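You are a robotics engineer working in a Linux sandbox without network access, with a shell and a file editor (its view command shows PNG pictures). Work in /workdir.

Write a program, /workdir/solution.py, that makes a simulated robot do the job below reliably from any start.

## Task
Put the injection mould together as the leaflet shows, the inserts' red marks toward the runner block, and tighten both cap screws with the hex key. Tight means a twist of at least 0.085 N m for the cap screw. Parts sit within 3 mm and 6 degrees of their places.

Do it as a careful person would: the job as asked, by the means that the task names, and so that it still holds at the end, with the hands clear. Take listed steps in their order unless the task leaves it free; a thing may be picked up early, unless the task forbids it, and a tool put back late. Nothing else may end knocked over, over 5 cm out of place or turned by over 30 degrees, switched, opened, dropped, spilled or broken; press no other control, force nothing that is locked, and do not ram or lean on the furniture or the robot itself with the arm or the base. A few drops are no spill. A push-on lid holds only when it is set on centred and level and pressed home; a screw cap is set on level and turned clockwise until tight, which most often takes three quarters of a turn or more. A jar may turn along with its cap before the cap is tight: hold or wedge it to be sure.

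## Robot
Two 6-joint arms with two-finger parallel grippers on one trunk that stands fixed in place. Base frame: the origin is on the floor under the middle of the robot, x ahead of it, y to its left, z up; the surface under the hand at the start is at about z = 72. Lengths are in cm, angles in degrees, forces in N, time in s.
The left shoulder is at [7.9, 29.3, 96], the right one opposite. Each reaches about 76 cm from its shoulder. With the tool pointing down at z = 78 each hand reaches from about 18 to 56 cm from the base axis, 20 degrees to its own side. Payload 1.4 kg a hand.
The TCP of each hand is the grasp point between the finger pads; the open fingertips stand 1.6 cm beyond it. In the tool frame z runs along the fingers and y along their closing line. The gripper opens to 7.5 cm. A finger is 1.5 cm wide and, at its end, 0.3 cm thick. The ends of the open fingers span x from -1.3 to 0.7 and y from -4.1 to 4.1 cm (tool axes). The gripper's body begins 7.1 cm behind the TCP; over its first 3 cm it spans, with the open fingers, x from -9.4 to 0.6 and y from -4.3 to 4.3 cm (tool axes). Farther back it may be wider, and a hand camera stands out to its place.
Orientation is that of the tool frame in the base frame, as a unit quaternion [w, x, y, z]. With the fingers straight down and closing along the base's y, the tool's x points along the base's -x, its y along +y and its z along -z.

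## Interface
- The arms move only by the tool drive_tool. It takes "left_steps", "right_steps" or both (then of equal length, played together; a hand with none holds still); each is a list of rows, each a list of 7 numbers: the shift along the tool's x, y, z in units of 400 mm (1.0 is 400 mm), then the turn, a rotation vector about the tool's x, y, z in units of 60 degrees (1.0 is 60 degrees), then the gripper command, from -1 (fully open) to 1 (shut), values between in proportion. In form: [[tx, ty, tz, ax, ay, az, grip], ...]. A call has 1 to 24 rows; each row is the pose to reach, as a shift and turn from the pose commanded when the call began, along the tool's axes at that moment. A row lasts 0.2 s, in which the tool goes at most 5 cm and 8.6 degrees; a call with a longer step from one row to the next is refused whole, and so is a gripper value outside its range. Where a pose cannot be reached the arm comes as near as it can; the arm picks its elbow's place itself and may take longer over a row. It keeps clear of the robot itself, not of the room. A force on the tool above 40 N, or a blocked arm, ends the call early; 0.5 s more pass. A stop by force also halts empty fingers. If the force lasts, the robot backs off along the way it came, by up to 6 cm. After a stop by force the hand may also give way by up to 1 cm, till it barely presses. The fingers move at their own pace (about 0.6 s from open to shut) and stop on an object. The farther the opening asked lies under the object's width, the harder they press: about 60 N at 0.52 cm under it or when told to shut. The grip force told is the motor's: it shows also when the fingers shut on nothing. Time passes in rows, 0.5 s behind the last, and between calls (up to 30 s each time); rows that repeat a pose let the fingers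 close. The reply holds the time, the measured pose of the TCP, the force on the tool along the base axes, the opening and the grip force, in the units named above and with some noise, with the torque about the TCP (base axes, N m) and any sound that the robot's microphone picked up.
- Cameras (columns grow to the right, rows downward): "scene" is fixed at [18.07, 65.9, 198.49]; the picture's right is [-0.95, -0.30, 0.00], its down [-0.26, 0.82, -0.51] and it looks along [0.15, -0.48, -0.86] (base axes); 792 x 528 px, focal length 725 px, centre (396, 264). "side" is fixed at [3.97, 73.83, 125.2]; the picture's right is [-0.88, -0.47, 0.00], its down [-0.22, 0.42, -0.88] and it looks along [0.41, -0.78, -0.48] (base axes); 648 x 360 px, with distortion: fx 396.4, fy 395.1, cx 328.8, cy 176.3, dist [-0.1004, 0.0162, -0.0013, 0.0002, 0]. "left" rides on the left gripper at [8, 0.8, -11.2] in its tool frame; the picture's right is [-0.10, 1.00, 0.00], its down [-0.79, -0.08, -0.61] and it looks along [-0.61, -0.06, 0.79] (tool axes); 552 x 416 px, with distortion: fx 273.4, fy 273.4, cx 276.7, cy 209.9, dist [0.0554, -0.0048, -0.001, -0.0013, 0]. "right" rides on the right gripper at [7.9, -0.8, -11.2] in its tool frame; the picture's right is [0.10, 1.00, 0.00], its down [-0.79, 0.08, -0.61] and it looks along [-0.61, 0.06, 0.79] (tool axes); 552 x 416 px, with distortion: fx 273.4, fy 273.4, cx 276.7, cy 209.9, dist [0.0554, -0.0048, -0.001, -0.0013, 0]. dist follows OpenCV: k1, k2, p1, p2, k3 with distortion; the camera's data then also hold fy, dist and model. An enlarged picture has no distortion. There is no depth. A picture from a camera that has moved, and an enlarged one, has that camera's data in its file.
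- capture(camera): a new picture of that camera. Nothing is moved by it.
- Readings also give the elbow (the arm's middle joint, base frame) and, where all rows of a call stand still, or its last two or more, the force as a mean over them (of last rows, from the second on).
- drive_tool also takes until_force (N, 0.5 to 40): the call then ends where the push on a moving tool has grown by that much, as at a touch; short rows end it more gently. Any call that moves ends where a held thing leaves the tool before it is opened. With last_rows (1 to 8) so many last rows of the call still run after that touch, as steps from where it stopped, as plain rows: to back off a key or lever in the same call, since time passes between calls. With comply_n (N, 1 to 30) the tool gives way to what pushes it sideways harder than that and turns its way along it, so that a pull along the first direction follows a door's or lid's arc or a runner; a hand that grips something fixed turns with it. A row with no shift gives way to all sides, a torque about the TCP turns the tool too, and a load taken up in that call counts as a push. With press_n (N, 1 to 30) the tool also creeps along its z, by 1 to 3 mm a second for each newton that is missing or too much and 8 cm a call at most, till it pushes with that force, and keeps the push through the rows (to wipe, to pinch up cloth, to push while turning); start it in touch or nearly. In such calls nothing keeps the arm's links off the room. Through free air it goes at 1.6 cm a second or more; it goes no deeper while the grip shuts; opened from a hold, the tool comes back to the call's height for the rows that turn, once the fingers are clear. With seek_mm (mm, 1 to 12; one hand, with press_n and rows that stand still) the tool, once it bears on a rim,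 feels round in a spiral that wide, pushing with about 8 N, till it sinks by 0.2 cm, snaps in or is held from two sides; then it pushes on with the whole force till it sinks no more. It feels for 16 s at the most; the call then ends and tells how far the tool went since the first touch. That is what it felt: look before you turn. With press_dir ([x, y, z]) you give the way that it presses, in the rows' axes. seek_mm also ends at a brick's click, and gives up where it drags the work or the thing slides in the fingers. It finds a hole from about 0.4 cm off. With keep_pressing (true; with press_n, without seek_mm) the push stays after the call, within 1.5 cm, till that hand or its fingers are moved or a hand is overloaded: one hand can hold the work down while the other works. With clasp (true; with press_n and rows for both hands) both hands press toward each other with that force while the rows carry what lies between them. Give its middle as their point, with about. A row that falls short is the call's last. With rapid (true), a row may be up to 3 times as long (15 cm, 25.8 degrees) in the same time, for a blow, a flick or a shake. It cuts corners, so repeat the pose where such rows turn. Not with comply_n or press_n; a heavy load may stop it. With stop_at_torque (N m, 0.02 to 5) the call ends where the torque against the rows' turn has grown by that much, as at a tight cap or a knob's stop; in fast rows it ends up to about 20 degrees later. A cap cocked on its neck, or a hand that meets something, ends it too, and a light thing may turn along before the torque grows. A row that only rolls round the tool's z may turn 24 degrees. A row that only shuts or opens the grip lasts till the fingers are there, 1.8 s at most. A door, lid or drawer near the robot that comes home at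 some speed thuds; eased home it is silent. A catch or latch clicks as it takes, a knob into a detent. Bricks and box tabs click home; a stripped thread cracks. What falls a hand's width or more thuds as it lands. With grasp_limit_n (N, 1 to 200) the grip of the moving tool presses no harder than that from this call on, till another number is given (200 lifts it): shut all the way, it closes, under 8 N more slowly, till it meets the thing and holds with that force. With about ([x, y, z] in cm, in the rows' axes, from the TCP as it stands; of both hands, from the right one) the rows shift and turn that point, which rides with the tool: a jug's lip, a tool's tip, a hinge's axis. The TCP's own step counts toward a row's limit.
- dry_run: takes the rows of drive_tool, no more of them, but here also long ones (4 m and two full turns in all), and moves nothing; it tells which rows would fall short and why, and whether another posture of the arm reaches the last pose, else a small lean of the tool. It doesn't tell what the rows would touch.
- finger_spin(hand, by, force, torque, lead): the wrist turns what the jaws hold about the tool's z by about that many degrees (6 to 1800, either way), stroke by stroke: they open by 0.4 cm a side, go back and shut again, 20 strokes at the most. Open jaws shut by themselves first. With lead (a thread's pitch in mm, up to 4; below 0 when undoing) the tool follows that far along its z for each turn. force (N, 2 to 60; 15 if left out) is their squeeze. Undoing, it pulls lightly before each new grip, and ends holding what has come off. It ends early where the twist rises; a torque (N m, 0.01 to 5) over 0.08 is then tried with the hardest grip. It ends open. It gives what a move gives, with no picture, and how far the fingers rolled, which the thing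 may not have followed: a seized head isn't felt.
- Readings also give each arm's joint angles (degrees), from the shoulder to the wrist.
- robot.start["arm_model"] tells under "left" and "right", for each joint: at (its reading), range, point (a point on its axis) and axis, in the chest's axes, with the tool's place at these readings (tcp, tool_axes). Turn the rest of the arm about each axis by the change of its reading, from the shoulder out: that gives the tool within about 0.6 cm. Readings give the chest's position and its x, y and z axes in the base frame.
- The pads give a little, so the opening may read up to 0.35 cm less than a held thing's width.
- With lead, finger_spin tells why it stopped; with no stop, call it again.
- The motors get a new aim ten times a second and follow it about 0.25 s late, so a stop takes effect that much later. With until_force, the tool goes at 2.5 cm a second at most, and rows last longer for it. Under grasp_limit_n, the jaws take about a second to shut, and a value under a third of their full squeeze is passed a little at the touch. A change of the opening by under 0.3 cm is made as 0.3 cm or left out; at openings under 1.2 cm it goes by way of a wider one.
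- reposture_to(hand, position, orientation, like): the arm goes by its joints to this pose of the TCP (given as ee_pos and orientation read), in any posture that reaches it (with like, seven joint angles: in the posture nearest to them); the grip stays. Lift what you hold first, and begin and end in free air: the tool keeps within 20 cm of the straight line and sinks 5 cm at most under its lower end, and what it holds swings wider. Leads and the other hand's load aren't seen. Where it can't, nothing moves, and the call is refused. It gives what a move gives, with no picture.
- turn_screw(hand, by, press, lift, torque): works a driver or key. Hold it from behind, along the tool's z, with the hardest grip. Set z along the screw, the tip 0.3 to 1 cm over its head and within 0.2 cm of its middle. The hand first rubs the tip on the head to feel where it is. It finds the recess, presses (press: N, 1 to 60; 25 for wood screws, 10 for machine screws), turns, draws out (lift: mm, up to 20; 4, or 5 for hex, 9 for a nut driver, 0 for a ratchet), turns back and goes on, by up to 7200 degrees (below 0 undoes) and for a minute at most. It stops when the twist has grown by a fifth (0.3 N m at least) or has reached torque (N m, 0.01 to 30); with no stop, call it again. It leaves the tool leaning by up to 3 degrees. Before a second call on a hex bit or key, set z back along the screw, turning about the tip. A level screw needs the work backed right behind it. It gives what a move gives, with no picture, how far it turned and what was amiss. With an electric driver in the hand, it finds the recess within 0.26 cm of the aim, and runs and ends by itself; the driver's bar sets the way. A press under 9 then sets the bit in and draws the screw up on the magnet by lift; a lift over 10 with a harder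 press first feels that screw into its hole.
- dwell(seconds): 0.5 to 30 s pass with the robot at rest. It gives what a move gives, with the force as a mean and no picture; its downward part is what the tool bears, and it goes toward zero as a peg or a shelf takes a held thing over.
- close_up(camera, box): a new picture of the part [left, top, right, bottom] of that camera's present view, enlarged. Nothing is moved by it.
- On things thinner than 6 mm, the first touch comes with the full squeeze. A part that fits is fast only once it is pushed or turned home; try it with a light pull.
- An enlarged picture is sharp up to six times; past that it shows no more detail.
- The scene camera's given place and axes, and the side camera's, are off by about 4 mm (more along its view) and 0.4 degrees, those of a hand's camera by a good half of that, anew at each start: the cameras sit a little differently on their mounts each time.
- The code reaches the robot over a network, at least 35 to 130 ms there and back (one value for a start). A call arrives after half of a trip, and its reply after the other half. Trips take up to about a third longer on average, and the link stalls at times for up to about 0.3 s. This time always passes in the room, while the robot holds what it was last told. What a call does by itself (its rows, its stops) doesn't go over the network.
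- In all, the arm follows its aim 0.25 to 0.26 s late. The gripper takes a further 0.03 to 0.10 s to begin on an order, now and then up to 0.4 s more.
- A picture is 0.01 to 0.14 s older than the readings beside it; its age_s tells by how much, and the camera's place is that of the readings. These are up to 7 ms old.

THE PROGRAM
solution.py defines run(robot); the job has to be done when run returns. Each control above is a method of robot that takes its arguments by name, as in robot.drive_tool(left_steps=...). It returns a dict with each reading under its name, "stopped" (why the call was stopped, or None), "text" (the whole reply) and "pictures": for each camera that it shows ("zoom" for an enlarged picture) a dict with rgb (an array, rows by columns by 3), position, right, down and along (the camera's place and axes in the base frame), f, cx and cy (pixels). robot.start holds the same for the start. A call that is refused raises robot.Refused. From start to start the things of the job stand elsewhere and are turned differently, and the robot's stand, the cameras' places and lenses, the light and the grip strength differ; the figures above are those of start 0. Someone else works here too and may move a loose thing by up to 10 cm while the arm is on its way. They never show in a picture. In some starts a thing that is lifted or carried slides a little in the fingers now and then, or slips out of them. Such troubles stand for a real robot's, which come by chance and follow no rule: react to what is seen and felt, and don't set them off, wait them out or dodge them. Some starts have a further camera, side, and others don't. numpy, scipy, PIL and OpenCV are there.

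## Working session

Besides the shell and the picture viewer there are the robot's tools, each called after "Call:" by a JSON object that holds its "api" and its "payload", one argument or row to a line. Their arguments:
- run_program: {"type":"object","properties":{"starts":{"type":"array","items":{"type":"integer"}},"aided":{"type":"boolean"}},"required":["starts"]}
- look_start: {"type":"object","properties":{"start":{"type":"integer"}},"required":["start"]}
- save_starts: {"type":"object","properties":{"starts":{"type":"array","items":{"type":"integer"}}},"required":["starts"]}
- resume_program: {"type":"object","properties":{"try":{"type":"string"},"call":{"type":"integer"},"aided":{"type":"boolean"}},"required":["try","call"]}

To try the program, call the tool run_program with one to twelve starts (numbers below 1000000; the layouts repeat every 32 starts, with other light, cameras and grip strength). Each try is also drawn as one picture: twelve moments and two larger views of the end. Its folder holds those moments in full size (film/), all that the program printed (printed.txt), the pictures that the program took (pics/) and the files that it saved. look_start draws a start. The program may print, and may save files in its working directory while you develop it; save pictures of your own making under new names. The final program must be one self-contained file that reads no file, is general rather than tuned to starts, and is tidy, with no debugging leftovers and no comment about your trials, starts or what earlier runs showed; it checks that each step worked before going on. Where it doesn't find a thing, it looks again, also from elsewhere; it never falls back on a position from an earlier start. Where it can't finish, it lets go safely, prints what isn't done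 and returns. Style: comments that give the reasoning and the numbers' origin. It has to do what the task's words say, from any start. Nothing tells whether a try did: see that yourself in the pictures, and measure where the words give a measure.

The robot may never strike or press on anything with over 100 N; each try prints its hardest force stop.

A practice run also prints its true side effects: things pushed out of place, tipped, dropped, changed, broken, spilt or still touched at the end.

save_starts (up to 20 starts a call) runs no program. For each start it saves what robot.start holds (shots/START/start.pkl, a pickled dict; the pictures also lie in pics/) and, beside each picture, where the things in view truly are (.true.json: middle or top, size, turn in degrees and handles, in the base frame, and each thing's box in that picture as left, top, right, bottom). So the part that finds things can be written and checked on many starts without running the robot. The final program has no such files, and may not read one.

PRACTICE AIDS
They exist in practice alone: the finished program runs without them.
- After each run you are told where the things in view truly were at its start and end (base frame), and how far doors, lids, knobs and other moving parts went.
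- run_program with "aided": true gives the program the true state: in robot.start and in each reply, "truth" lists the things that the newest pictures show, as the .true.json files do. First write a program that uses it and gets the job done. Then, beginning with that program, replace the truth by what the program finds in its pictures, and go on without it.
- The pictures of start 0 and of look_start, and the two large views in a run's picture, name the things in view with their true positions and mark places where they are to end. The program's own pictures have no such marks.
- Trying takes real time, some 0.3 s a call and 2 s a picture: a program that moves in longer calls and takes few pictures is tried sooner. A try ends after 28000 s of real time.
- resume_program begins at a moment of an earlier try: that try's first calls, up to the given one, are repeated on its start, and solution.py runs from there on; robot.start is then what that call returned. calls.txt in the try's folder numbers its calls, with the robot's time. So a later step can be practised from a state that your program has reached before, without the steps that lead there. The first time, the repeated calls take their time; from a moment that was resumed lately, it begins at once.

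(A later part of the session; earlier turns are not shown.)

Call:
{"api": "run_program", "payload": {
  "starts": [1,3,7,15,21,26,27,2,5,9,18,28],
  "aided": true
}}

```text
start 1: the program ran to its end; ended at 2623 s after 2173 calls; force stops 0; side effects: none; picture: runs/040_start1/film.png
truly, at the start (base frame, cm): guide pillar middle [54.0, 14.5, 76.0], turned -90.0 degrees; guide pillar middle [54.0, 10.0, 76.0], turned -90.0 degrees; guide pillar middle [54.0, 5.5, 76.0], turned -90.0 degrees; guide pillar middle [54.0, 1.0, 76.0], turned -90.0 degrees; brass sprue pin middle [46.5, 0.6, 74.9], turned -90.0 degrees; runner block middle [33.7, -7.0, 74.0], turned -153.0 degrees; cavity insert middle [35.1, 9.6, 74.0], turned 145.0 degrees; cavity insert middle [27.6, -17.6, 73.8], turned -120.0 degrees; core pin middle [38.3, 19.7, 73.3], turned -116.0 degrees; core pin middle [63.3, 17.4, 73.3], turned 161.0 degrees; core pin middle [48.4, -4.3, 74.1], turned 13.0 degrees; core pin middle [37.3, -9.5, 74.1], turned 10.0 degrees; mould plate middle [58.7, -59.8, 73.5], turned -33.0 degrees; sprue bush middle [37.0, -55.0, 75.4], turned -90.0 degrees; locating ring middle [48.6, -74.8, 72.5], turned -170.0 degrees; cap screw middle [52.6, -40.1, 73.2], turned -52.0 degrees
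truly, at the end (base frame, cm): guide pillar middle [42.9, -15.5, 76.2], turned -115.0 degrees; guide pillar middle [42.9, -33.5, 76.2], turned 105.0 degrees; guide pillar middle [46.1, -15.5, 76.2], turned -136.0 degrees; guide pillar middle [46.1, -33.5, 76.2], turned -118.0 degrees; runner block middle [44.5, -24.5, 75.6], turned 90.0 degrees; cavity insert middle [44.5, -28.1, 75.6], turned -90.0 degrees; cavity insert middle [44.5, -20.9, 75.6], turned 90.0 degrees; core pin middle [43.7, -20.2, 76.7], turned 81.0 degrees; mould plate middle [44.5, -24.6, 77.5], turned 90.0 degrees; sprue bush middle [44.5, -24.6, 78.2], turned 16.0 degrees; locating ring middle [44.5, -24.6, 78.7], turned -38.0 degrees; cap screw middle [44.5, -17.5, 76.9], turned 49.0 degrees; cap screw middle [44.5, -31.5, 76.9], turned 149.0 degrees; hex key middle [45.4, -53.7, 74.4], turned -90.0 degrees; mould bolster middle [44.5, -24.5, 74.2], turned -90.0 degrees; mould board middle [45.0, -24.5, 73.7], turned -90.0 degrees
 ['cap screw off [-21.69 -11.38  -0.39] tilt 85/85 yaw 0', 'no free way for the right arm', 'no free way for the right arm', 'no free way for the right arm', "the fingers didn't close on the hex key", "the right hand doesn't get to its place", "the fingers didn't close on the hex key", 'no free way for the right arm', "a cap screw couldn't be tightened", 'Not done: tightening a cap screw; tightening a cap screw'] 21

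start 3: the program ran to its end; ended at 2120 s after 1595 calls; force stops 0; side effects: none; picture: runs/040_start3/film.png
truly, at the start (base frame, cm): guide pillar middle [49.0, 24.5, 76.0], turned -90.0 degrees; guide pillar middle [49.0, 20.0, 76.0], turned -90.0 degrees; guide pillar middle [49.0, 15.5, 76.0], turned -90.0 degrees; guide pillar middle [49.0, 11.0, 76.0], turned -90.0 degrees; brass sprue pin middle [41.5, 10.6, 74.9], turned -90.0 degrees; runner block middle [52.6, -5.9, 74.0], turned 141.0 degrees; cavity insert middle [30.1, 35.8, 73.2], turned -29.0 degrees; cavity insert middle [29.0, -7.7, 74.0], turned 62.0 degrees; core pin middle [58.2, 23.5, 72.4], turned 110.0 degrees; core pin middle [50.6, 0.5, 74.1], turned -119.0 degrees; core pin middle [34.3, 26.1, 74.1], turned -32.0 degrees; core pin middle [53.2, 16.6, 74.1], turned -101.0 degrees; mould plate middle [50.0, -41.5, 73.5], turned -88.0 degrees; sprue bush middle [32.0, -45.0, 75.4], turned -90.0 degrees; locating ring middle [27.3, -55.4, 73.3], turned 178.0 degrees; cap screw middle [25.8, -29.8, 73.2], turned 12.0 degrees
truly, at the end (base frame, cm): guide pillar middle [37.9, -5.4, 76.2], turned 135.0 degrees; guide pillar middle [37.9, -23.5, 76.2], turned -88.0 degrees; guide pillar middle [41.1, -5.4, 76.2], turned -21.0 degrees; guide pillar middle [41.1, -23.4, 76.2], turned -116.0 degrees; runner block middle [39.5, -14.5, 75.6], turned 90.0 degrees; cavity insert middle [39.5, -10.8, 75.6], turned 90.0 degrees; cavity insert middle [39.5, -18.1, 75.6], turned -90.0 degrees; core pin middle [38.7, -10.2, 76.7], turned 92.0 degrees; core pin middle [40.4, -18.8, 76.7], turned -32.0 degrees; core pin middle [40.4, -10.1, 76.7], turned 27.0 degrees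; core pin middle [38.7, -18.7, 76.7], turned -130.0 degrees; mould plate middle [39.5, -14.4, 77.5], turned 90.0 degrees; sprue bush middle [39.4, -14.5, 78.2], turned 17.0 degrees; locating ring middle [39.4, -14.5, 78.7], turned -44.0 degrees; cap screw middle [39.5, -7.5, 76.9], turned -59.0 degrees; cap screw middle [39.5, -21.5, 76.9], turned 123.0 degrees
 ['cap screw off [ 21.11 -24.64   0.  ] tilt 85/85 yaw 0', "the cap screw isn't where it was", "the cap screw isn't where it was", 'The mould is together, and both cap screws are tight.'] 4

start 7: the program ran to its end; ended at 2470 s after 1675 calls; force stops 0; side effects: none; picture: runs/040_start7/film.png
truly, at the start (base frame, cm): guide pillar middle [54.0, 34.5, 76.0], turned -90.0 degrees; guide pillar middle [54.0, 30.0, 76.0], turned -90.0 degrees; guide pillar middle [54.0, 25.5, 76.0], turned -90.0 degrees; guide pillar middle [54.0, 21.0, 76.0], turned -90.0 degrees; brass sprue pin middle [46.5, 20.6, 74.9], turned -90.0 degrees; runner block middle [34.8, 13.8, 74.0], turned 134.0 degrees; cavity insert middle [43.7, 12.5, 74.0], turned -160.0 degrees; cavity insert middle [53.7, 6.3, 74.0], turned 168.0 degrees; core pin middle [61.2, 33.2, 74.1], turned 39.0 degrees; core pin middle [32.1, 26.2, 74.1], turned 14.0 degrees; core pin middle [48.0, 42.2, 73.3], turned 55.0 degrees; core pin middle [55.8, 41.5, 73.3], turned 19.0 degrees; mould plate middle [55.0, -42.1, 73.5], turned -107.0 degrees; sprue bush middle [37.0, -35.0, 75.4], turned -90.0 degrees; locating ring middle [32.4, -36.5, 73.3], turned -158.0 degrees; cap screw middle [49.4, -23.0, 73.2], turned -90.0 degrees
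truly, at the end (base frame, cm): guide pillar middle [42.9, -13.5, 76.2], turned -136.0 degrees; guide pillar middle [46.1, 4.5, 76.2], turned -106.0 degrees; guide pillar middle [46.1, -13.5, 76.2], turned -135.0 degrees; guide pillar middle [42.9, 4.5, 76.2], turned -75.0 degrees; brass sprue pin middle [44.5, -4.5, 75.0], turned -165.0 degrees; runner block middle [44.5, -4.5, 75.6], turned -90.0 degrees; cavity insert middle [44.5, -0.9, 75.6], turned 90.0 degrees; cavity insert middle [44.5, -8.1, 75.6], turned -90.0 degrees; core pin middle [43.6, -0.2, 76.7], turned 131.0 degrees; core pin middle [45.3, -8.8, 76.7], turned -136.0 degrees; core pin middle [45.3, -0.2, 76.7], turned -38.0 degrees; core pin middle [43.6, -8.8, 76.7], turned -50.0 degrees; mould plate middle [44.5, -4.4, 77.5], turned 90.0 degrees; sprue bush middle [44.4, -4.5, 78.2], turned -15.0 degrees; locating ring middle [44.4, -4.5, 78.7], turned -77.0 degrees; cap screw middle [44.5, 2.5, 76.9], turned -168.0 degrees
 ['cap screw off [-18.92   0.32   0.  ] tilt 85/85 yaw 0', "the locating ring isn't in its place", 'The mould is together, and both cap screws are tight.'] 3

start 15: the program ran to its end; ended at 2322 s after 1704 calls; force stops 0; side effects: none; picture: runs/040_start15/film.png
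truly, at the start (base frame, cm): guide pillar middle [54.0, 19.5, 76.0], turned -90.0 degrees; guide pillar middle [54.0, 15.0, 76.0], turned -90.0 degrees; guide pillar middle [54.0, 10.5, 76.0], turned -90.0 degrees; guide pillar middle [54.0, 6.0, 76.0], turned -90.0 degrees; brass sprue pin middle [46.5, 5.6, 74.9], turned -90.0 degrees; runner block middle [63.7, 18.8, 73.1], turned 13.0 degrees; cavity insert middle [31.4, -4.8, 74.0], turned 147.0 degrees; cavity insert middle [55.0, -12.5, 74.0], turned 145.0 degrees; core pin middle [28.2, 13.3, 73.3], turned -178.0 degrees; core pin middle [64.6, 6.5, 73.3], turned 163.0 degrees; core pin middle [64.2, 4.3, 73.3], turned 10.0 degrees; core pin middle [41.3, 24.0, 73.3], turned -94.0 degrees; mould plate middle [55.0, -46.5, 73.5], turned -88.0 degrees; sprue bush middle [37.0, -50.0, 75.4], turned -90.0 degrees; locating ring middle [42.0, -39.0, 73.3], turned 29.0 degrees; cap screw middle [46.0, -61.7, 73.2], turned -84.0 degrees
truly, at the end (base frame, cm): guide pillar middle [42.9, -10.5, 76.2], turned -148.0 degrees; guide pillar middle [42.9, -28.5, 76.2], turned -150.0 degrees; guide pillar middle [46.1, -10.5, 76.2], turned -117.0 degrees; guide pillar middle [46.1, -28.5, 76.2], turned -147.0 degrees; brass sprue pin middle [44.5, -19.4, 75.0], turned 75.0 degrees; runner block middle [44.5, -19.5, 75.6], turned 90.0 degrees; cavity insert middle [44.5, -23.0, 75.6], turned -90.0 degrees; cavity insert middle [44.5, -15.9, 75.6], turned 90.0 degrees; core pin middle [45.3, -23.8, 76.7], turned 35.0 degrees; core pin middle [43.6, -15.2, 76.7], turned 73.0 degrees; core pin middle [43.6, -23.8, 76.7], turned -79.0 degrees; core pin middle [45.3, -15.2, 76.7], turned 105.0 degrees; mould plate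 middle [44.5, -19.5, 77.5], turned -90.0 degrees; sprue bush middle [44.4, -19.5, 78.2], turned 3.0 degrees; locating ring middle [44.4, -19.5, 78.7], turned 134.0 degrees; cap screw middle [44.5, -26.5, 76.9], turned 13.0 degrees
 ['cap screw off [-11.12  24.65   0.  ] tilt 85/85 yaw 0', "the cap screw isn't held as it should be", 'The mould is together, and both cap screws are tight.'] 3

start 21: the program ran to its end; ended at 2347 s after 1822 calls; force stops 0; side effects: none; picture: runs/040_start21/film.png
truly, at the start (base frame, cm): guide pillar middle [59.0, 29.5, 76.0], turned -90.0 degrees; guide pillar middle [59.0, 25.0, 76.0], turned -90.0 degrees; guide pillar middle [59.0, 20.5, 76.0], turned -90.0 degrees; guide pillar middle [59.0, 16.0, 76.0], turned -90.0 degrees; brass sprue pin middle [51.5, 15.6, 74.9], turned -90.0 degrees; runner block middle [44.8, 29.0, 74.0], turned -105.0 degrees; cavity insert middle [37.2, 39.4, 73.2], turned -47.0 degrees; cavity insert middle [65.6, 30.5, 74.0], turned 78.0 degrees; core pin middle [62.9, 11.3, 74.1], turned 27.0 degrees; core pin middle [38.3, 4.6, 74.1], turned -4.0 degrees; core pin middle [47.0, 14.7, 74.1], turned -14.0 degrees; core pin middle [51.5, 37.9, 73.3], turned 58.0 degrees; mould plate middle [58.7, -39.3, 73.5], turned -102.0 degrees; sprue bush middle [42.0, -40.0, 75.4], turned -90.0 degrees; locating ring middle [72.4, -35.9, 72.5], turned -52.0 degrees; mould bolster middle [49.5, -9.5, 74.2], turned -90.0 degrees
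truly, at the end (base frame, cm): guide pillar middle [47.9, -18.4, 76.2], turned -83.0 degrees; guide pillar middle [47.9, -0.4, 76.2], turned 37.0 degrees; guide pillar middle [51.1, -0.5, 76.2], turned -116.0 degrees; guide pillar middle [51.1, -18.5, 76.2], turned -116.0 degrees; brass sprue pin middle [49.5, -9.5, 75.0], turned -46.0 degrees; runner block middle [49.5, -9.5, 75.6], turned -90.0 degrees; cavity insert middle [49.5, -13.1, 75.6], turned -90.0 degrees; cavity insert middle [49.5, -5.9, 75.6], turned 90.0 degrees; core pin middle [48.6, -13.8, 76.7], turned -46.0 degrees; core pin middle [50.3, -13.8, 76.7], turned -19.0 degrees; core pin middle [48.6, -5.1, 76.7], turned -105.0 degrees; core pin middle [50.3, -5.2, 76.7], turned -77.0 degrees; mould plate middle [49.5, -9.4, 77.5], turned 90.0 degrees; sprue bush middle [49.6, -9.4, 78.2], turned 78.0 degrees; locating ring middle [49.5, -9.5, 78.7], turned 6.0 degrees; cap screw middle [49.5, -16.5, 76.9], turned 97.0 degrees
 ["the cavity insert isn't where it was", 'the hex key has missed the screw', 'The mould is together, and both cap screws are tight.'] 3

start 26: the program ran to its end; ended at 2494 s after 1650 calls; force stops 0; side effects: none; picture: runs/040_start26/film.png
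truly, at the start (base frame, cm): guide pillar middle [54.0, 29.5, 76.0], turned -90.0 degrees; guide pillar middle [54.0, 25.0, 76.0], turned -90.0 degrees; guide pillar middle [54.0, 20.5, 76.0], turned -90.0 degrees; guide pillar middle [54.0, 16.0, 76.0], turned -90.0 degrees; brass sprue pin middle [46.5, 15.6, 74.9], turned -90.0 degrees; runner block middle [35.5, 38.1, 73.2], turned 159.0 degrees; cavity insert middle [27.6, 16.0, 73.8], turned -150.0 degrees; cavity insert middle [42.2, 40.6, 73.2], turned 165.0 degrees; core pin middle [52.5, 32.2, 74.1], turned -77.0 degrees; core pin middle [43.8, 35.1, 72.4], turned 173.0 degrees; core pin middle [27.2, 28.4, 72.4], turned -90.0 degrees; core pin middle [63.4, 23.4, 73.3], turned -53.0 degrees; mould plate middle [59.0, -44.4, 73.5], turned 101.0 degrees; sprue bush middle [37.0, -40.0, 75.4], turned -90.0 degrees; locating ring middle [30.2, -28.9, 73.3], turned -67.0 degrees; cap screw middle [32.3, -46.1, 73.2], turned -86.0 degrees
truly, at the end (base frame, cm): guide pillar middle [42.9, -18.5, 76.2], turned 165.0 degrees; guide pillar middle [46.1, -0.5, 76.2], turned -105.0 degrees; guide pillar middle [46.1, -18.5, 76.2], turned 103.0 degrees; guide pillar middle [42.9, -0.5, 76.2], turned 45.0 degrees; runner block middle [44.5, -9.5, 75.6], turned 90.0 degrees; cavity insert middle [44.5, -13.1, 75.6], turned -91.0 degrees; cavity insert middle [44.5, -5.9, 75.6], turned 90.0 degrees; core pin middle [45.3, -5.2, 76.7], turned 138.0 degrees; core pin middle [45.3, -13.8, 76.7], turned -45.0 degrees; core pin middle [43.6, -5.2, 76.7], turned -47.0 degrees; core pin middle [43.6, -13.8, 76.7], turned -54.0 degrees; mould plate middle [44.5, -9.5, 77.5], turned 91.0 degrees; sprue bush middle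 [44.4, -9.6, 78.2], turned 105.0 degrees; locating ring middle [30.2, -28.9, 73.3], turned -66.0 degrees; cap screw middle [44.5, -2.5, 76.9], turned -156.0 degrees; cap screw middle [44.5, -16.5, 76.9], turned 121.0 degrees
CRASH File "/workdir/src/10_geometry.py", line 50, in at | return np.asarray(points, float) @ T[:3, :3].T + T[:3, 3] | TypeError: 'NoneType' object is not subscriptable ['cap screw off [17.53 -4.42  0.  ] tilt 85/85 yaw 0', "the sprue bush isn't in its place", "the sprue bush isn't in its place"] 3

start 27: the program ran to its end; ended at 1260 s after 912 calls; force stops 0; side effects: none; picture: runs/040_start27/film.png
truly, at the start (base frame, cm): guide pillar middle [49.0, 14.5, 76.0], turned -90.0 degrees; guide pillar middle [49.0, 10.0, 76.0], turned -90.0 degrees; guide pillar middle [49.0, 5.5, 76.0], turned -90.0 degrees; guide pillar middle [49.0, 1.0, 76.0], turned -90.0 degrees; brass sprue pin middle [41.5, 0.6, 74.9], turned -90.0 degrees; runner block middle [25.0, 18.3, 74.0], turned -117.0 degrees; cavity insert middle [24.3, -4.8, 74.0], turned -135.0 degrees; cavity insert middle [28.2, -14.8, 74.0], turned -42.0 degrees; core pin middle [58.7, 8.1, 73.3], turned 9.0 degrees; core pin middle [38.9, 23.3, 73.3], turned 166.0 degrees; core pin middle [53.3, -17.8, 74.1], turned 59.0 degrees; core pin middle [56.3, 20.8, 73.3], turned -51.0 degrees; mould plate middle [52.2, -60.3, 73.5], turned 92.0 degrees; sprue bush middle [32.0, -55.0, 75.4], turned -90.0 degrees; locating ring middle [36.0, -73.3, 72.5], turned 53.0 degrees; cap screw middle [29.7, -44.3, 73.2], turned -167.0 degrees
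truly, at the end (base frame, cm): guide pillar middle [37.9, -15.5, 76.2], turned -106.0 degrees; guide pillar middle [41.1, -15.5, 76.2], turned -106.0 degrees; guide pillar middle [41.1, -33.5, 76.2], turned -136.0 degrees; guide pillar middle [37.9, -33.5, 76.2], turned -105.0 degrees; brass sprue pin middle [39.4, -24.5, 75.0], turned -75.0 degrees; runner block middle [39.5, -24.5, 75.6], turned 90.0 degrees; cavity insert middle [39.5, -28.1, 75.6], turned -90.0 degrees; cavity insert middle [39.5, -20.9, 75.6], turned 90.0 degrees; core pin middle [38.7, -20.2, 76.7], turned -75.0 degrees; core pin middle [40.4, -20.2, 76.7], turned 15.0 degrees; core pin middle [40.3, -28.8, 76.7], turned -16.0 degrees; core pin middle [38.6, -28.8, 76.7], turned -176.0 degrees; mould plate middle [39.6, -24.5, 77.5], turned -90.0 degrees; sprue bush middle [32.0, -55.0, 75.4], turned -90.0 degrees; locating ring middle [36.0, -73.3, 72.5], turned 53.0 degrees; cap screw middle [29.7, -44.3, 73.2], turned -167.0 degrees
 ['cap screw off [ 13.82 -18.17   0.  ] tilt 85/85 yaw 0', 'no free way for the left arm', 'the cap screw is out of reach', 'Not done: fitting a cap screw; running the cap screws down; fitting a '] 4

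start 2: the program ran to its end; ended at 2389 s after 1804 calls; force stops 0; side effects: none; picture: runs/040_start2/film.png
truly, at the start (base frame, cm): guide pillar middle [54.0, 24.5, 76.0], turned -90.0 degrees; guide pillar middle [54.0, 20.0, 76.0], turned -90.0 degrees; guide pillar middle [54.0, 15.5, 76.0], turned -90.0 degrees; guide pillar middle [54.0, 11.0, 76.0], turned -90.0 degrees; brass sprue pin middle [46.5, 10.6, 74.9], turned -90.0 degrees; runner block middle [53.4, 0.3, 74.0], turned -157.0 degrees; cavity insert middle [43.4, 29.9, 73.7], turned -147.0 degrees; cavity insert middle [40.6, 12.7, 74.0], turned -41.0 degrees; core pin middle [51.1, 16.6, 74.1], turned -55.0 degrees; core pin middle [35.8, 7.3, 74.1], turned 15.0 degrees; core pin middle [55.9, 32.2, 73.3], turned 4.0 degrees; core pin middle [57.2, 15.3, 74.1], turned 85.0 degrees; mould plate middle [54.2, -23.7, 73.5], turned -92.0 degrees; sprue bush middle [37.0, -45.0, 75.4], turned -90.0 degrees; locating ring middle [31.1, -43.0, 73.3], turned -13.0 degrees; cap screw middle [41.7, -29.9, 73.2], turned 137.0 degrees
truly, at the end (base frame, cm): guide pillar middle [46.1, -5.4, 76.2], turned 94.0 degrees; guide pillar middle [42.9, -5.4, 76.2], turned -135.0 degrees; guide pillar middle [46.1, -23.5, 76.2], turned 104.0 degrees; guide pillar middle [42.9, -23.4, 76.2], turned -76.0 degrees; brass sprue pin middle [44.5, -14.4, 75.0], turned -75.0 degrees; runner block middle [44.5, -14.5, 75.6], turned -90.0 degrees; cavity insert middle [44.5, -18.1, 75.6], turned -90.0 degrees; cavity insert middle [44.5, -10.8, 75.6], turned 90.0 degrees; core pin middle [45.3, -10.2, 76.7], turned -163.0 degrees; core pin middle [45.3, -18.8, 76.7], turned 38.0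 degrees; core pin middle [43.6, -10.1, 76.7], turned -30.0 degrees; core pin middle [43.6, -18.8, 76.7], turned 13.0 degrees; mould plate middle [44.5, -14.4, 77.5], turned 90.0 degrees; sprue bush middle [44.4, -14.4, 78.2], turned 5.0 degrees; locating ring middle [44.3, -14.4, 78.7], turned 91.0 degrees; cap screw middle [44.5, -21.5, 76.9], turned 90.0 degrees
 ['core pin off [ 0.94 -0.34 -0.9 ] tilt 90/0 yaw 0', 'cap screw off [11.41 -6.94  0.  ] tilt 85/85 yaw 0', "the core pin isn't where it was", 'The mould is together, and both cap screws are tight.'] 4

start 5: the program ran to its end; ended at 2419 s after 2139 calls; force stops 0; side effects: none; picture: runs/040_start5/film.png
truly, at the start (base frame, cm): guide pillar middle [54.0, 14.5, 76.0], turned -90.0 degrees; guide pillar middle [54.0, 10.0, 76.0], turned -90.0 degrees; guide pillar middle [54.0, 5.5, 76.0], turned -90.0 degrees; guide pillar middle [54.0, 1.0, 76.0], turned -90.0 degrees; brass sprue pin middle [46.5, 0.6, 74.9], turned -90.0 degrees; runner block middle [61.2, 4.4, 74.0], turned -175.0 degrees; cavity insert middle [44.8, 25.7, 73.2], turned -156.0 degrees; cavity insert middle [38.7, -3.1, 74.0], turned 173.0 degrees; core pin middle [30.1, 18.1, 74.1], turned 93.0 degrees; core pin middle [60.9, -10.7, 74.1], turned 80.0 degrees; core pin middle [50.5, 12.9, 73.2], turned 98.0 degrees; core pin middle [60.8, -20.1, 74.1], turned -66.0 degrees; mould plate middle [56.4, -48.3, 73.5], turned -88.0 degrees; sprue bush middle [37.0, -55.0, 75.4], turned -90.0 degrees; locating ring middle [31.1, -44.1, 73.3], turned 102.0 degrees; cap screw middle [35.5, -39.4, 73.2], turned 171.0 degrees
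truly, at the end (base frame, cm): guide pillar middle [54.0, 14.5, 76.0], turned -90.0 degrees; guide pillar middle [54.0, 10.0, 76.0], turned -90.0 degrees; guide pillar middle [54.0, 5.5, 76.0], turned -90.0 degrees; guide pillar middle [54.0, 1.0, 76.0], turned -90.0 degrees; brass sprue pin middle [44.4, -24.5, 75.0], turned 75.0 degrees; runner block middle [44.4, -24.5, 75.6], turned 90.0 degrees; cavity insert middle [44.4, -20.9, 75.6], turned -180.0 degrees; cavity insert middle [44.4, -28.1, 75.6], turned -90.0 degrees; core pin middle [45.3, -28.8, 76.7], turned 136.0 degrees; core pin middle [32.9, -20.8, 74.1], turned 88.0 degrees; core pin middle [50.5, 12.9, 73.2], turned 98.0 degrees; core pin middle [33.1, -13.8, 74.1], turned 76.0 degrees; mould plate middle [56.4, -48.3, 73.5], turned -87.0 degrees; sprue bush middle [37.0, -55.0, 75.4], turned -90.0 degrees; locating ring middle [31.1, -44.1, 73.3], turned 103.0 degrees; cap screw middle [35.5, -39.4, 73.2], turned 171.0 degrees
 ['cap screw off [ -4.73 -26.77   0.01] tilt 85/85 yaw 0', "the cavity insert isn't where it was", "the core pin doesn't go in", "the core pin doesn't go in", "the core pin doesn't go in", "the core pin doesn't go in", "the core pin doesn't go in", "the core pin doesn't go in", "the core pin couldn't be brought to its place", 'Not done: fitting a core pin; fitting a core pin; fitting a core pin; '] 15

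start 9: the program ran to its end; ended at 1999 s after 1532 calls; force stops 0; side effects: none; picture: runs/040_start9/film.png
truly, at the start (base frame, cm): guide pillar middle [59.0, 24.5, 76.0], turned -90.0 degrees; guide pillar middle [59.0, 20.0, 76.0], turned -90.0 degrees; guide pillar middle [59.0, 15.5, 76.0], turned -90.0 degrees; guide pillar middle [59.0, 11.0, 76.0], turned -90.0 degrees; brass sprue pin middle [51.5, 10.6, 74.9], turned -90.0 degrees; runner block middle [42.9, 16.3, 74.0], turned 131.0 degrees; cavity insert middle [33.7, 18.2, 74.0], turned 43.0 degrees; cavity insert middle [59.8, -5.1, 74.0], turned 75.0 degrees; core pin middle [46.1, 5.9, 74.1], turned 28.0 degrees; core pin middle [31.7, -3.5, 73.3], turned 55.0 degrees; core pin middle [61.8, 0.1, 74.1], turned -87.0 degrees; core pin middle [42.2, 34.4, 73.3], turned -154.0 degrees; mould plate middle [53.5, -56.3, 73.5], turned -23.0 degrees; sprue bush middle [42.0, -45.0, 75.4], turned -90.0 degrees; locating ring middle [51.1, -37.2, 73.3], turned -45.0 degrees; cap screw middle [35.4, -32.4, 73.2], turned 57.0 degrees
truly, at the end (base frame, cm): guide pillar middle [47.9, -5.5, 76.2], turned 104.0 degrees; guide pillar middle [47.9, -23.5, 76.2], turned -35.0 degrees; guide pillar middle [51.2, -5.5, 76.2], turned -112.0 degrees; guide pillar middle [51.1, -23.5, 76.2], turned -165.0 degrees; brass sprue pin middle [49.5, -14.5, 75.0], turned -135.0 degrees; runner block middle [49.5, -14.5, 75.6], turned 90.0 degrees; cavity insert middle [49.5, -18.1, 75.6], turned -90.0 degrees; cavity insert middle [49.5, -10.9, 75.6], turned 90.0 degrees; core pin middle [50.4, -10.2, 76.7], turned 15.0 degrees; core pin middle [48.6, -10.2, 76.7], turned -135.0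 degrees; mould plate middle [49.6, -14.5, 77.5], turned 90.0 degrees; sprue bush middle [49.5, -14.6, 78.2], turned -39.0 degrees; locating ring middle [49.5, -14.6, 78.7], turned 15.0 degrees; cap screw middle [49.5, -21.5, 76.9], turned 110.0 degrees; cap screw middle [49.5, -7.5, 76.9], turned 118.0 degrees; hex key middle [50.2, -43.5, 74.4], turned -89.0 degrees
 ['cap screw off [17.24  1.55  0.  ] tilt 85/85 yaw 0', "the cap screw isn't where it was", 'The mould is together, and both cap screws are tight.'] 3

start 18: the program ran to its end; ended at 2363 s after 1501 calls; force stops 0; side effects: none; picture: runs/040_start18/film.png
truly, at the start (base frame, cm): guide pillar middle [49.0, 19.5, 76.0], turned -90.0 degrees; guide pillar middle [49.0, 15.0, 76.0], turned -90.0 degrees; guide pillar middle [49.0, 10.5, 76.0], turned -90.0 degrees; guide pillar middle [49.0, 6.0, 76.0], turned -90.0 degrees; brass sprue pin middle [41.5, 5.6, 74.9], turned -90.0 degrees; runner block middle [21.5, -3.7, 73.1], turned 8.0 degrees; cavity insert middle [51.4, -2.9, 74.0], turned -111.0 degrees; cavity insert middle [30.7, 5.3, 74.0], turned 100.0 degrees; core pin middle [52.2, 4.8, 74.1], turned 93.0 degrees; core pin middle [46.0, 7.2, 74.1], turned -173.0 degrees; core pin middle [29.0, 0.4, 74.1], turned 39.0 degrees; core pin middle [41.1, 1.5, 73.2], turned 17.0 degrees; mould plate middle [48.5, -52.4, 73.5], turned -102.0 degrees; sprue bush middle [32.0, -50.0, 75.4], turned -90.0 degrees; locating ring middle [28.2, -56.1, 73.3], turned 19.0 degrees; cap screw middle [36.9, -33.4, 73.2], turned -162.0 degrees
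truly, at the end (base frame, cm): guide pillar middle [49.0, 19.5, 76.0], turned -90.0 degrees; guide pillar middle [49.0, 15.0, 76.0], turned -90.0 degrees; guide pillar middle [49.0, 10.5, 76.0], turned -90.0 degrees; guide pillar middle [49.0, 6.0, 76.0], turned -90.0 degrees; brass sprue pin middle [39.5, -19.5, 75.0], turned 15.0 degrees; runner block middle [39.5, -19.5, 75.6], turned 90.0 degrees; cavity insert middle [39.5, -23.1, 75.6], turned -90.0 degrees; cavity insert middle [39.5, -15.9, 75.6], turned 0.0 degrees; core pin middle [51.5, 4.5, 74.0], turned 96.0 degrees; core pin middle [40.2, -15.1, 76.7], turned -46.0 degrees; core pin middle [40.3, -23.8, 76.7], turned -5.0 degrees; core pin middle [38.6, -23.8, 76.7], turned -135.0 degrees; mould plate middle [48.5, -52.4, 73.5], turned -102.0 degrees; sprue bush middle [32.0, -50.0, 75.4], turned -90.0 degrees; locating ring middle [28.2, -56.1, 73.3], turned 19.0 degrees; cap screw middle [36.9, -33.4, 73.2], turned -162.0 degrees
 ['cap screw off [12.31  1.89  0.  ] tilt 85/85 yaw 0', "the runner block didn't stay as it was laid", "the cavity insert isn't where it was", "the cavity insert isn't where it was", "the core pin isn't in its place", "the core pin isn't where it was", 'no core pin is to be found', 'Not done: fitting a core pin; fitting a guide pillar; fitting a guide '] 8

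start 28: the program ran to its end; ended at 1869 s after 1393 calls; force stops 0; side effects: none; picture: runs/040_start28/film.png
truly, at the start (base frame, cm): guide pillar middle [49.0, 19.5, 76.0], turned -90.0 degrees; guide pillar middle [49.0, 15.0, 76.0], turned -90.0 degrees; guide pillar middle [49.0, 10.5, 76.0], turned -90.0 degrees; guide pillar middle [49.0, 6.0, 76.0], turned -90.0 degrees; brass sprue pin middle [41.5, 5.6, 74.9], turned -90.0 degrees; runner block middle [23.8, 14.6, 74.0], turned 35.0 degrees; cavity insert middle [49.9, -10.6, 74.0], turned 67.0 degrees; cavity insert middle [35.1, 30.2, 73.2], turned 77.0 degrees; core pin middle [32.5, 19.5, 74.1], turned -148.0 degrees; core pin middle [44.5, 10.1, 74.1], turned -173.0 degrees; core pin middle [37.6, 2.6, 74.1], turned 157.0 degrees; core pin middle [37.1, -3.4, 74.1], turned -127.0 degrees; mould plate middle [50.0, -46.5, 73.5], turned -88.0 degrees; sprue bush middle [32.0, -50.0, 75.4], turned -90.0 degrees; locating ring middle [41.0, -39.2, 73.3], turned -49.0 degrees; cap screw middle [56.7, -50.1, 73.0], turned 21.0 degrees
truly, at the end (base frame, cm): guide pillar middle [37.9, -10.5, 76.2], turned 135.0 degrees; guide pillar middle [37.9, -28.5, 76.2], turned -75.0 degrees; guide pillar middle [41.1, -10.5, 76.2], turned 75.0 degrees; guide pillar middle [41.1, -28.5, 76.2], turned -122.0 degrees; brass sprue pin middle [39.5, -19.5, 75.0], turned 59.0 degrees; runner block middle [39.5, -19.5, 75.6], turned 90.0 degrees; cavity insert middle [39.5, -15.9, 75.6], turned 90.0 degrees; cavity insert middle [39.6, -23.1, 75.6], turned -90.0 degrees; core pin middle [38.7, -23.8, 76.7], turned 167.0 degrees; core pin middle [38.6, -15.2, 76.7], turned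 180.0 degrees; core pin middle [40.4, -23.8, 76.7], turned 160.0 degrees; core pin middle [40.3, -15.2, 76.7], turned 118.0 degrees; mould plate middle [39.4, -19.4, 77.5], turned 90.0 degrees; sprue bush middle [39.4, -19.4, 78.2], turned 0.0 degrees; locating ring middle [39.3, -19.4, 78.7], turned 55.0 degrees; cap screw middle [39.5, -26.5, 76.9], turned 126.0 degrees
 ['cap screw off [-26.07  18.47   0.2 ] tilt 85/108 yaw 0', 'the right arm is caught on something', 'The mould is together, and both cap screws are tight.'] 3
```

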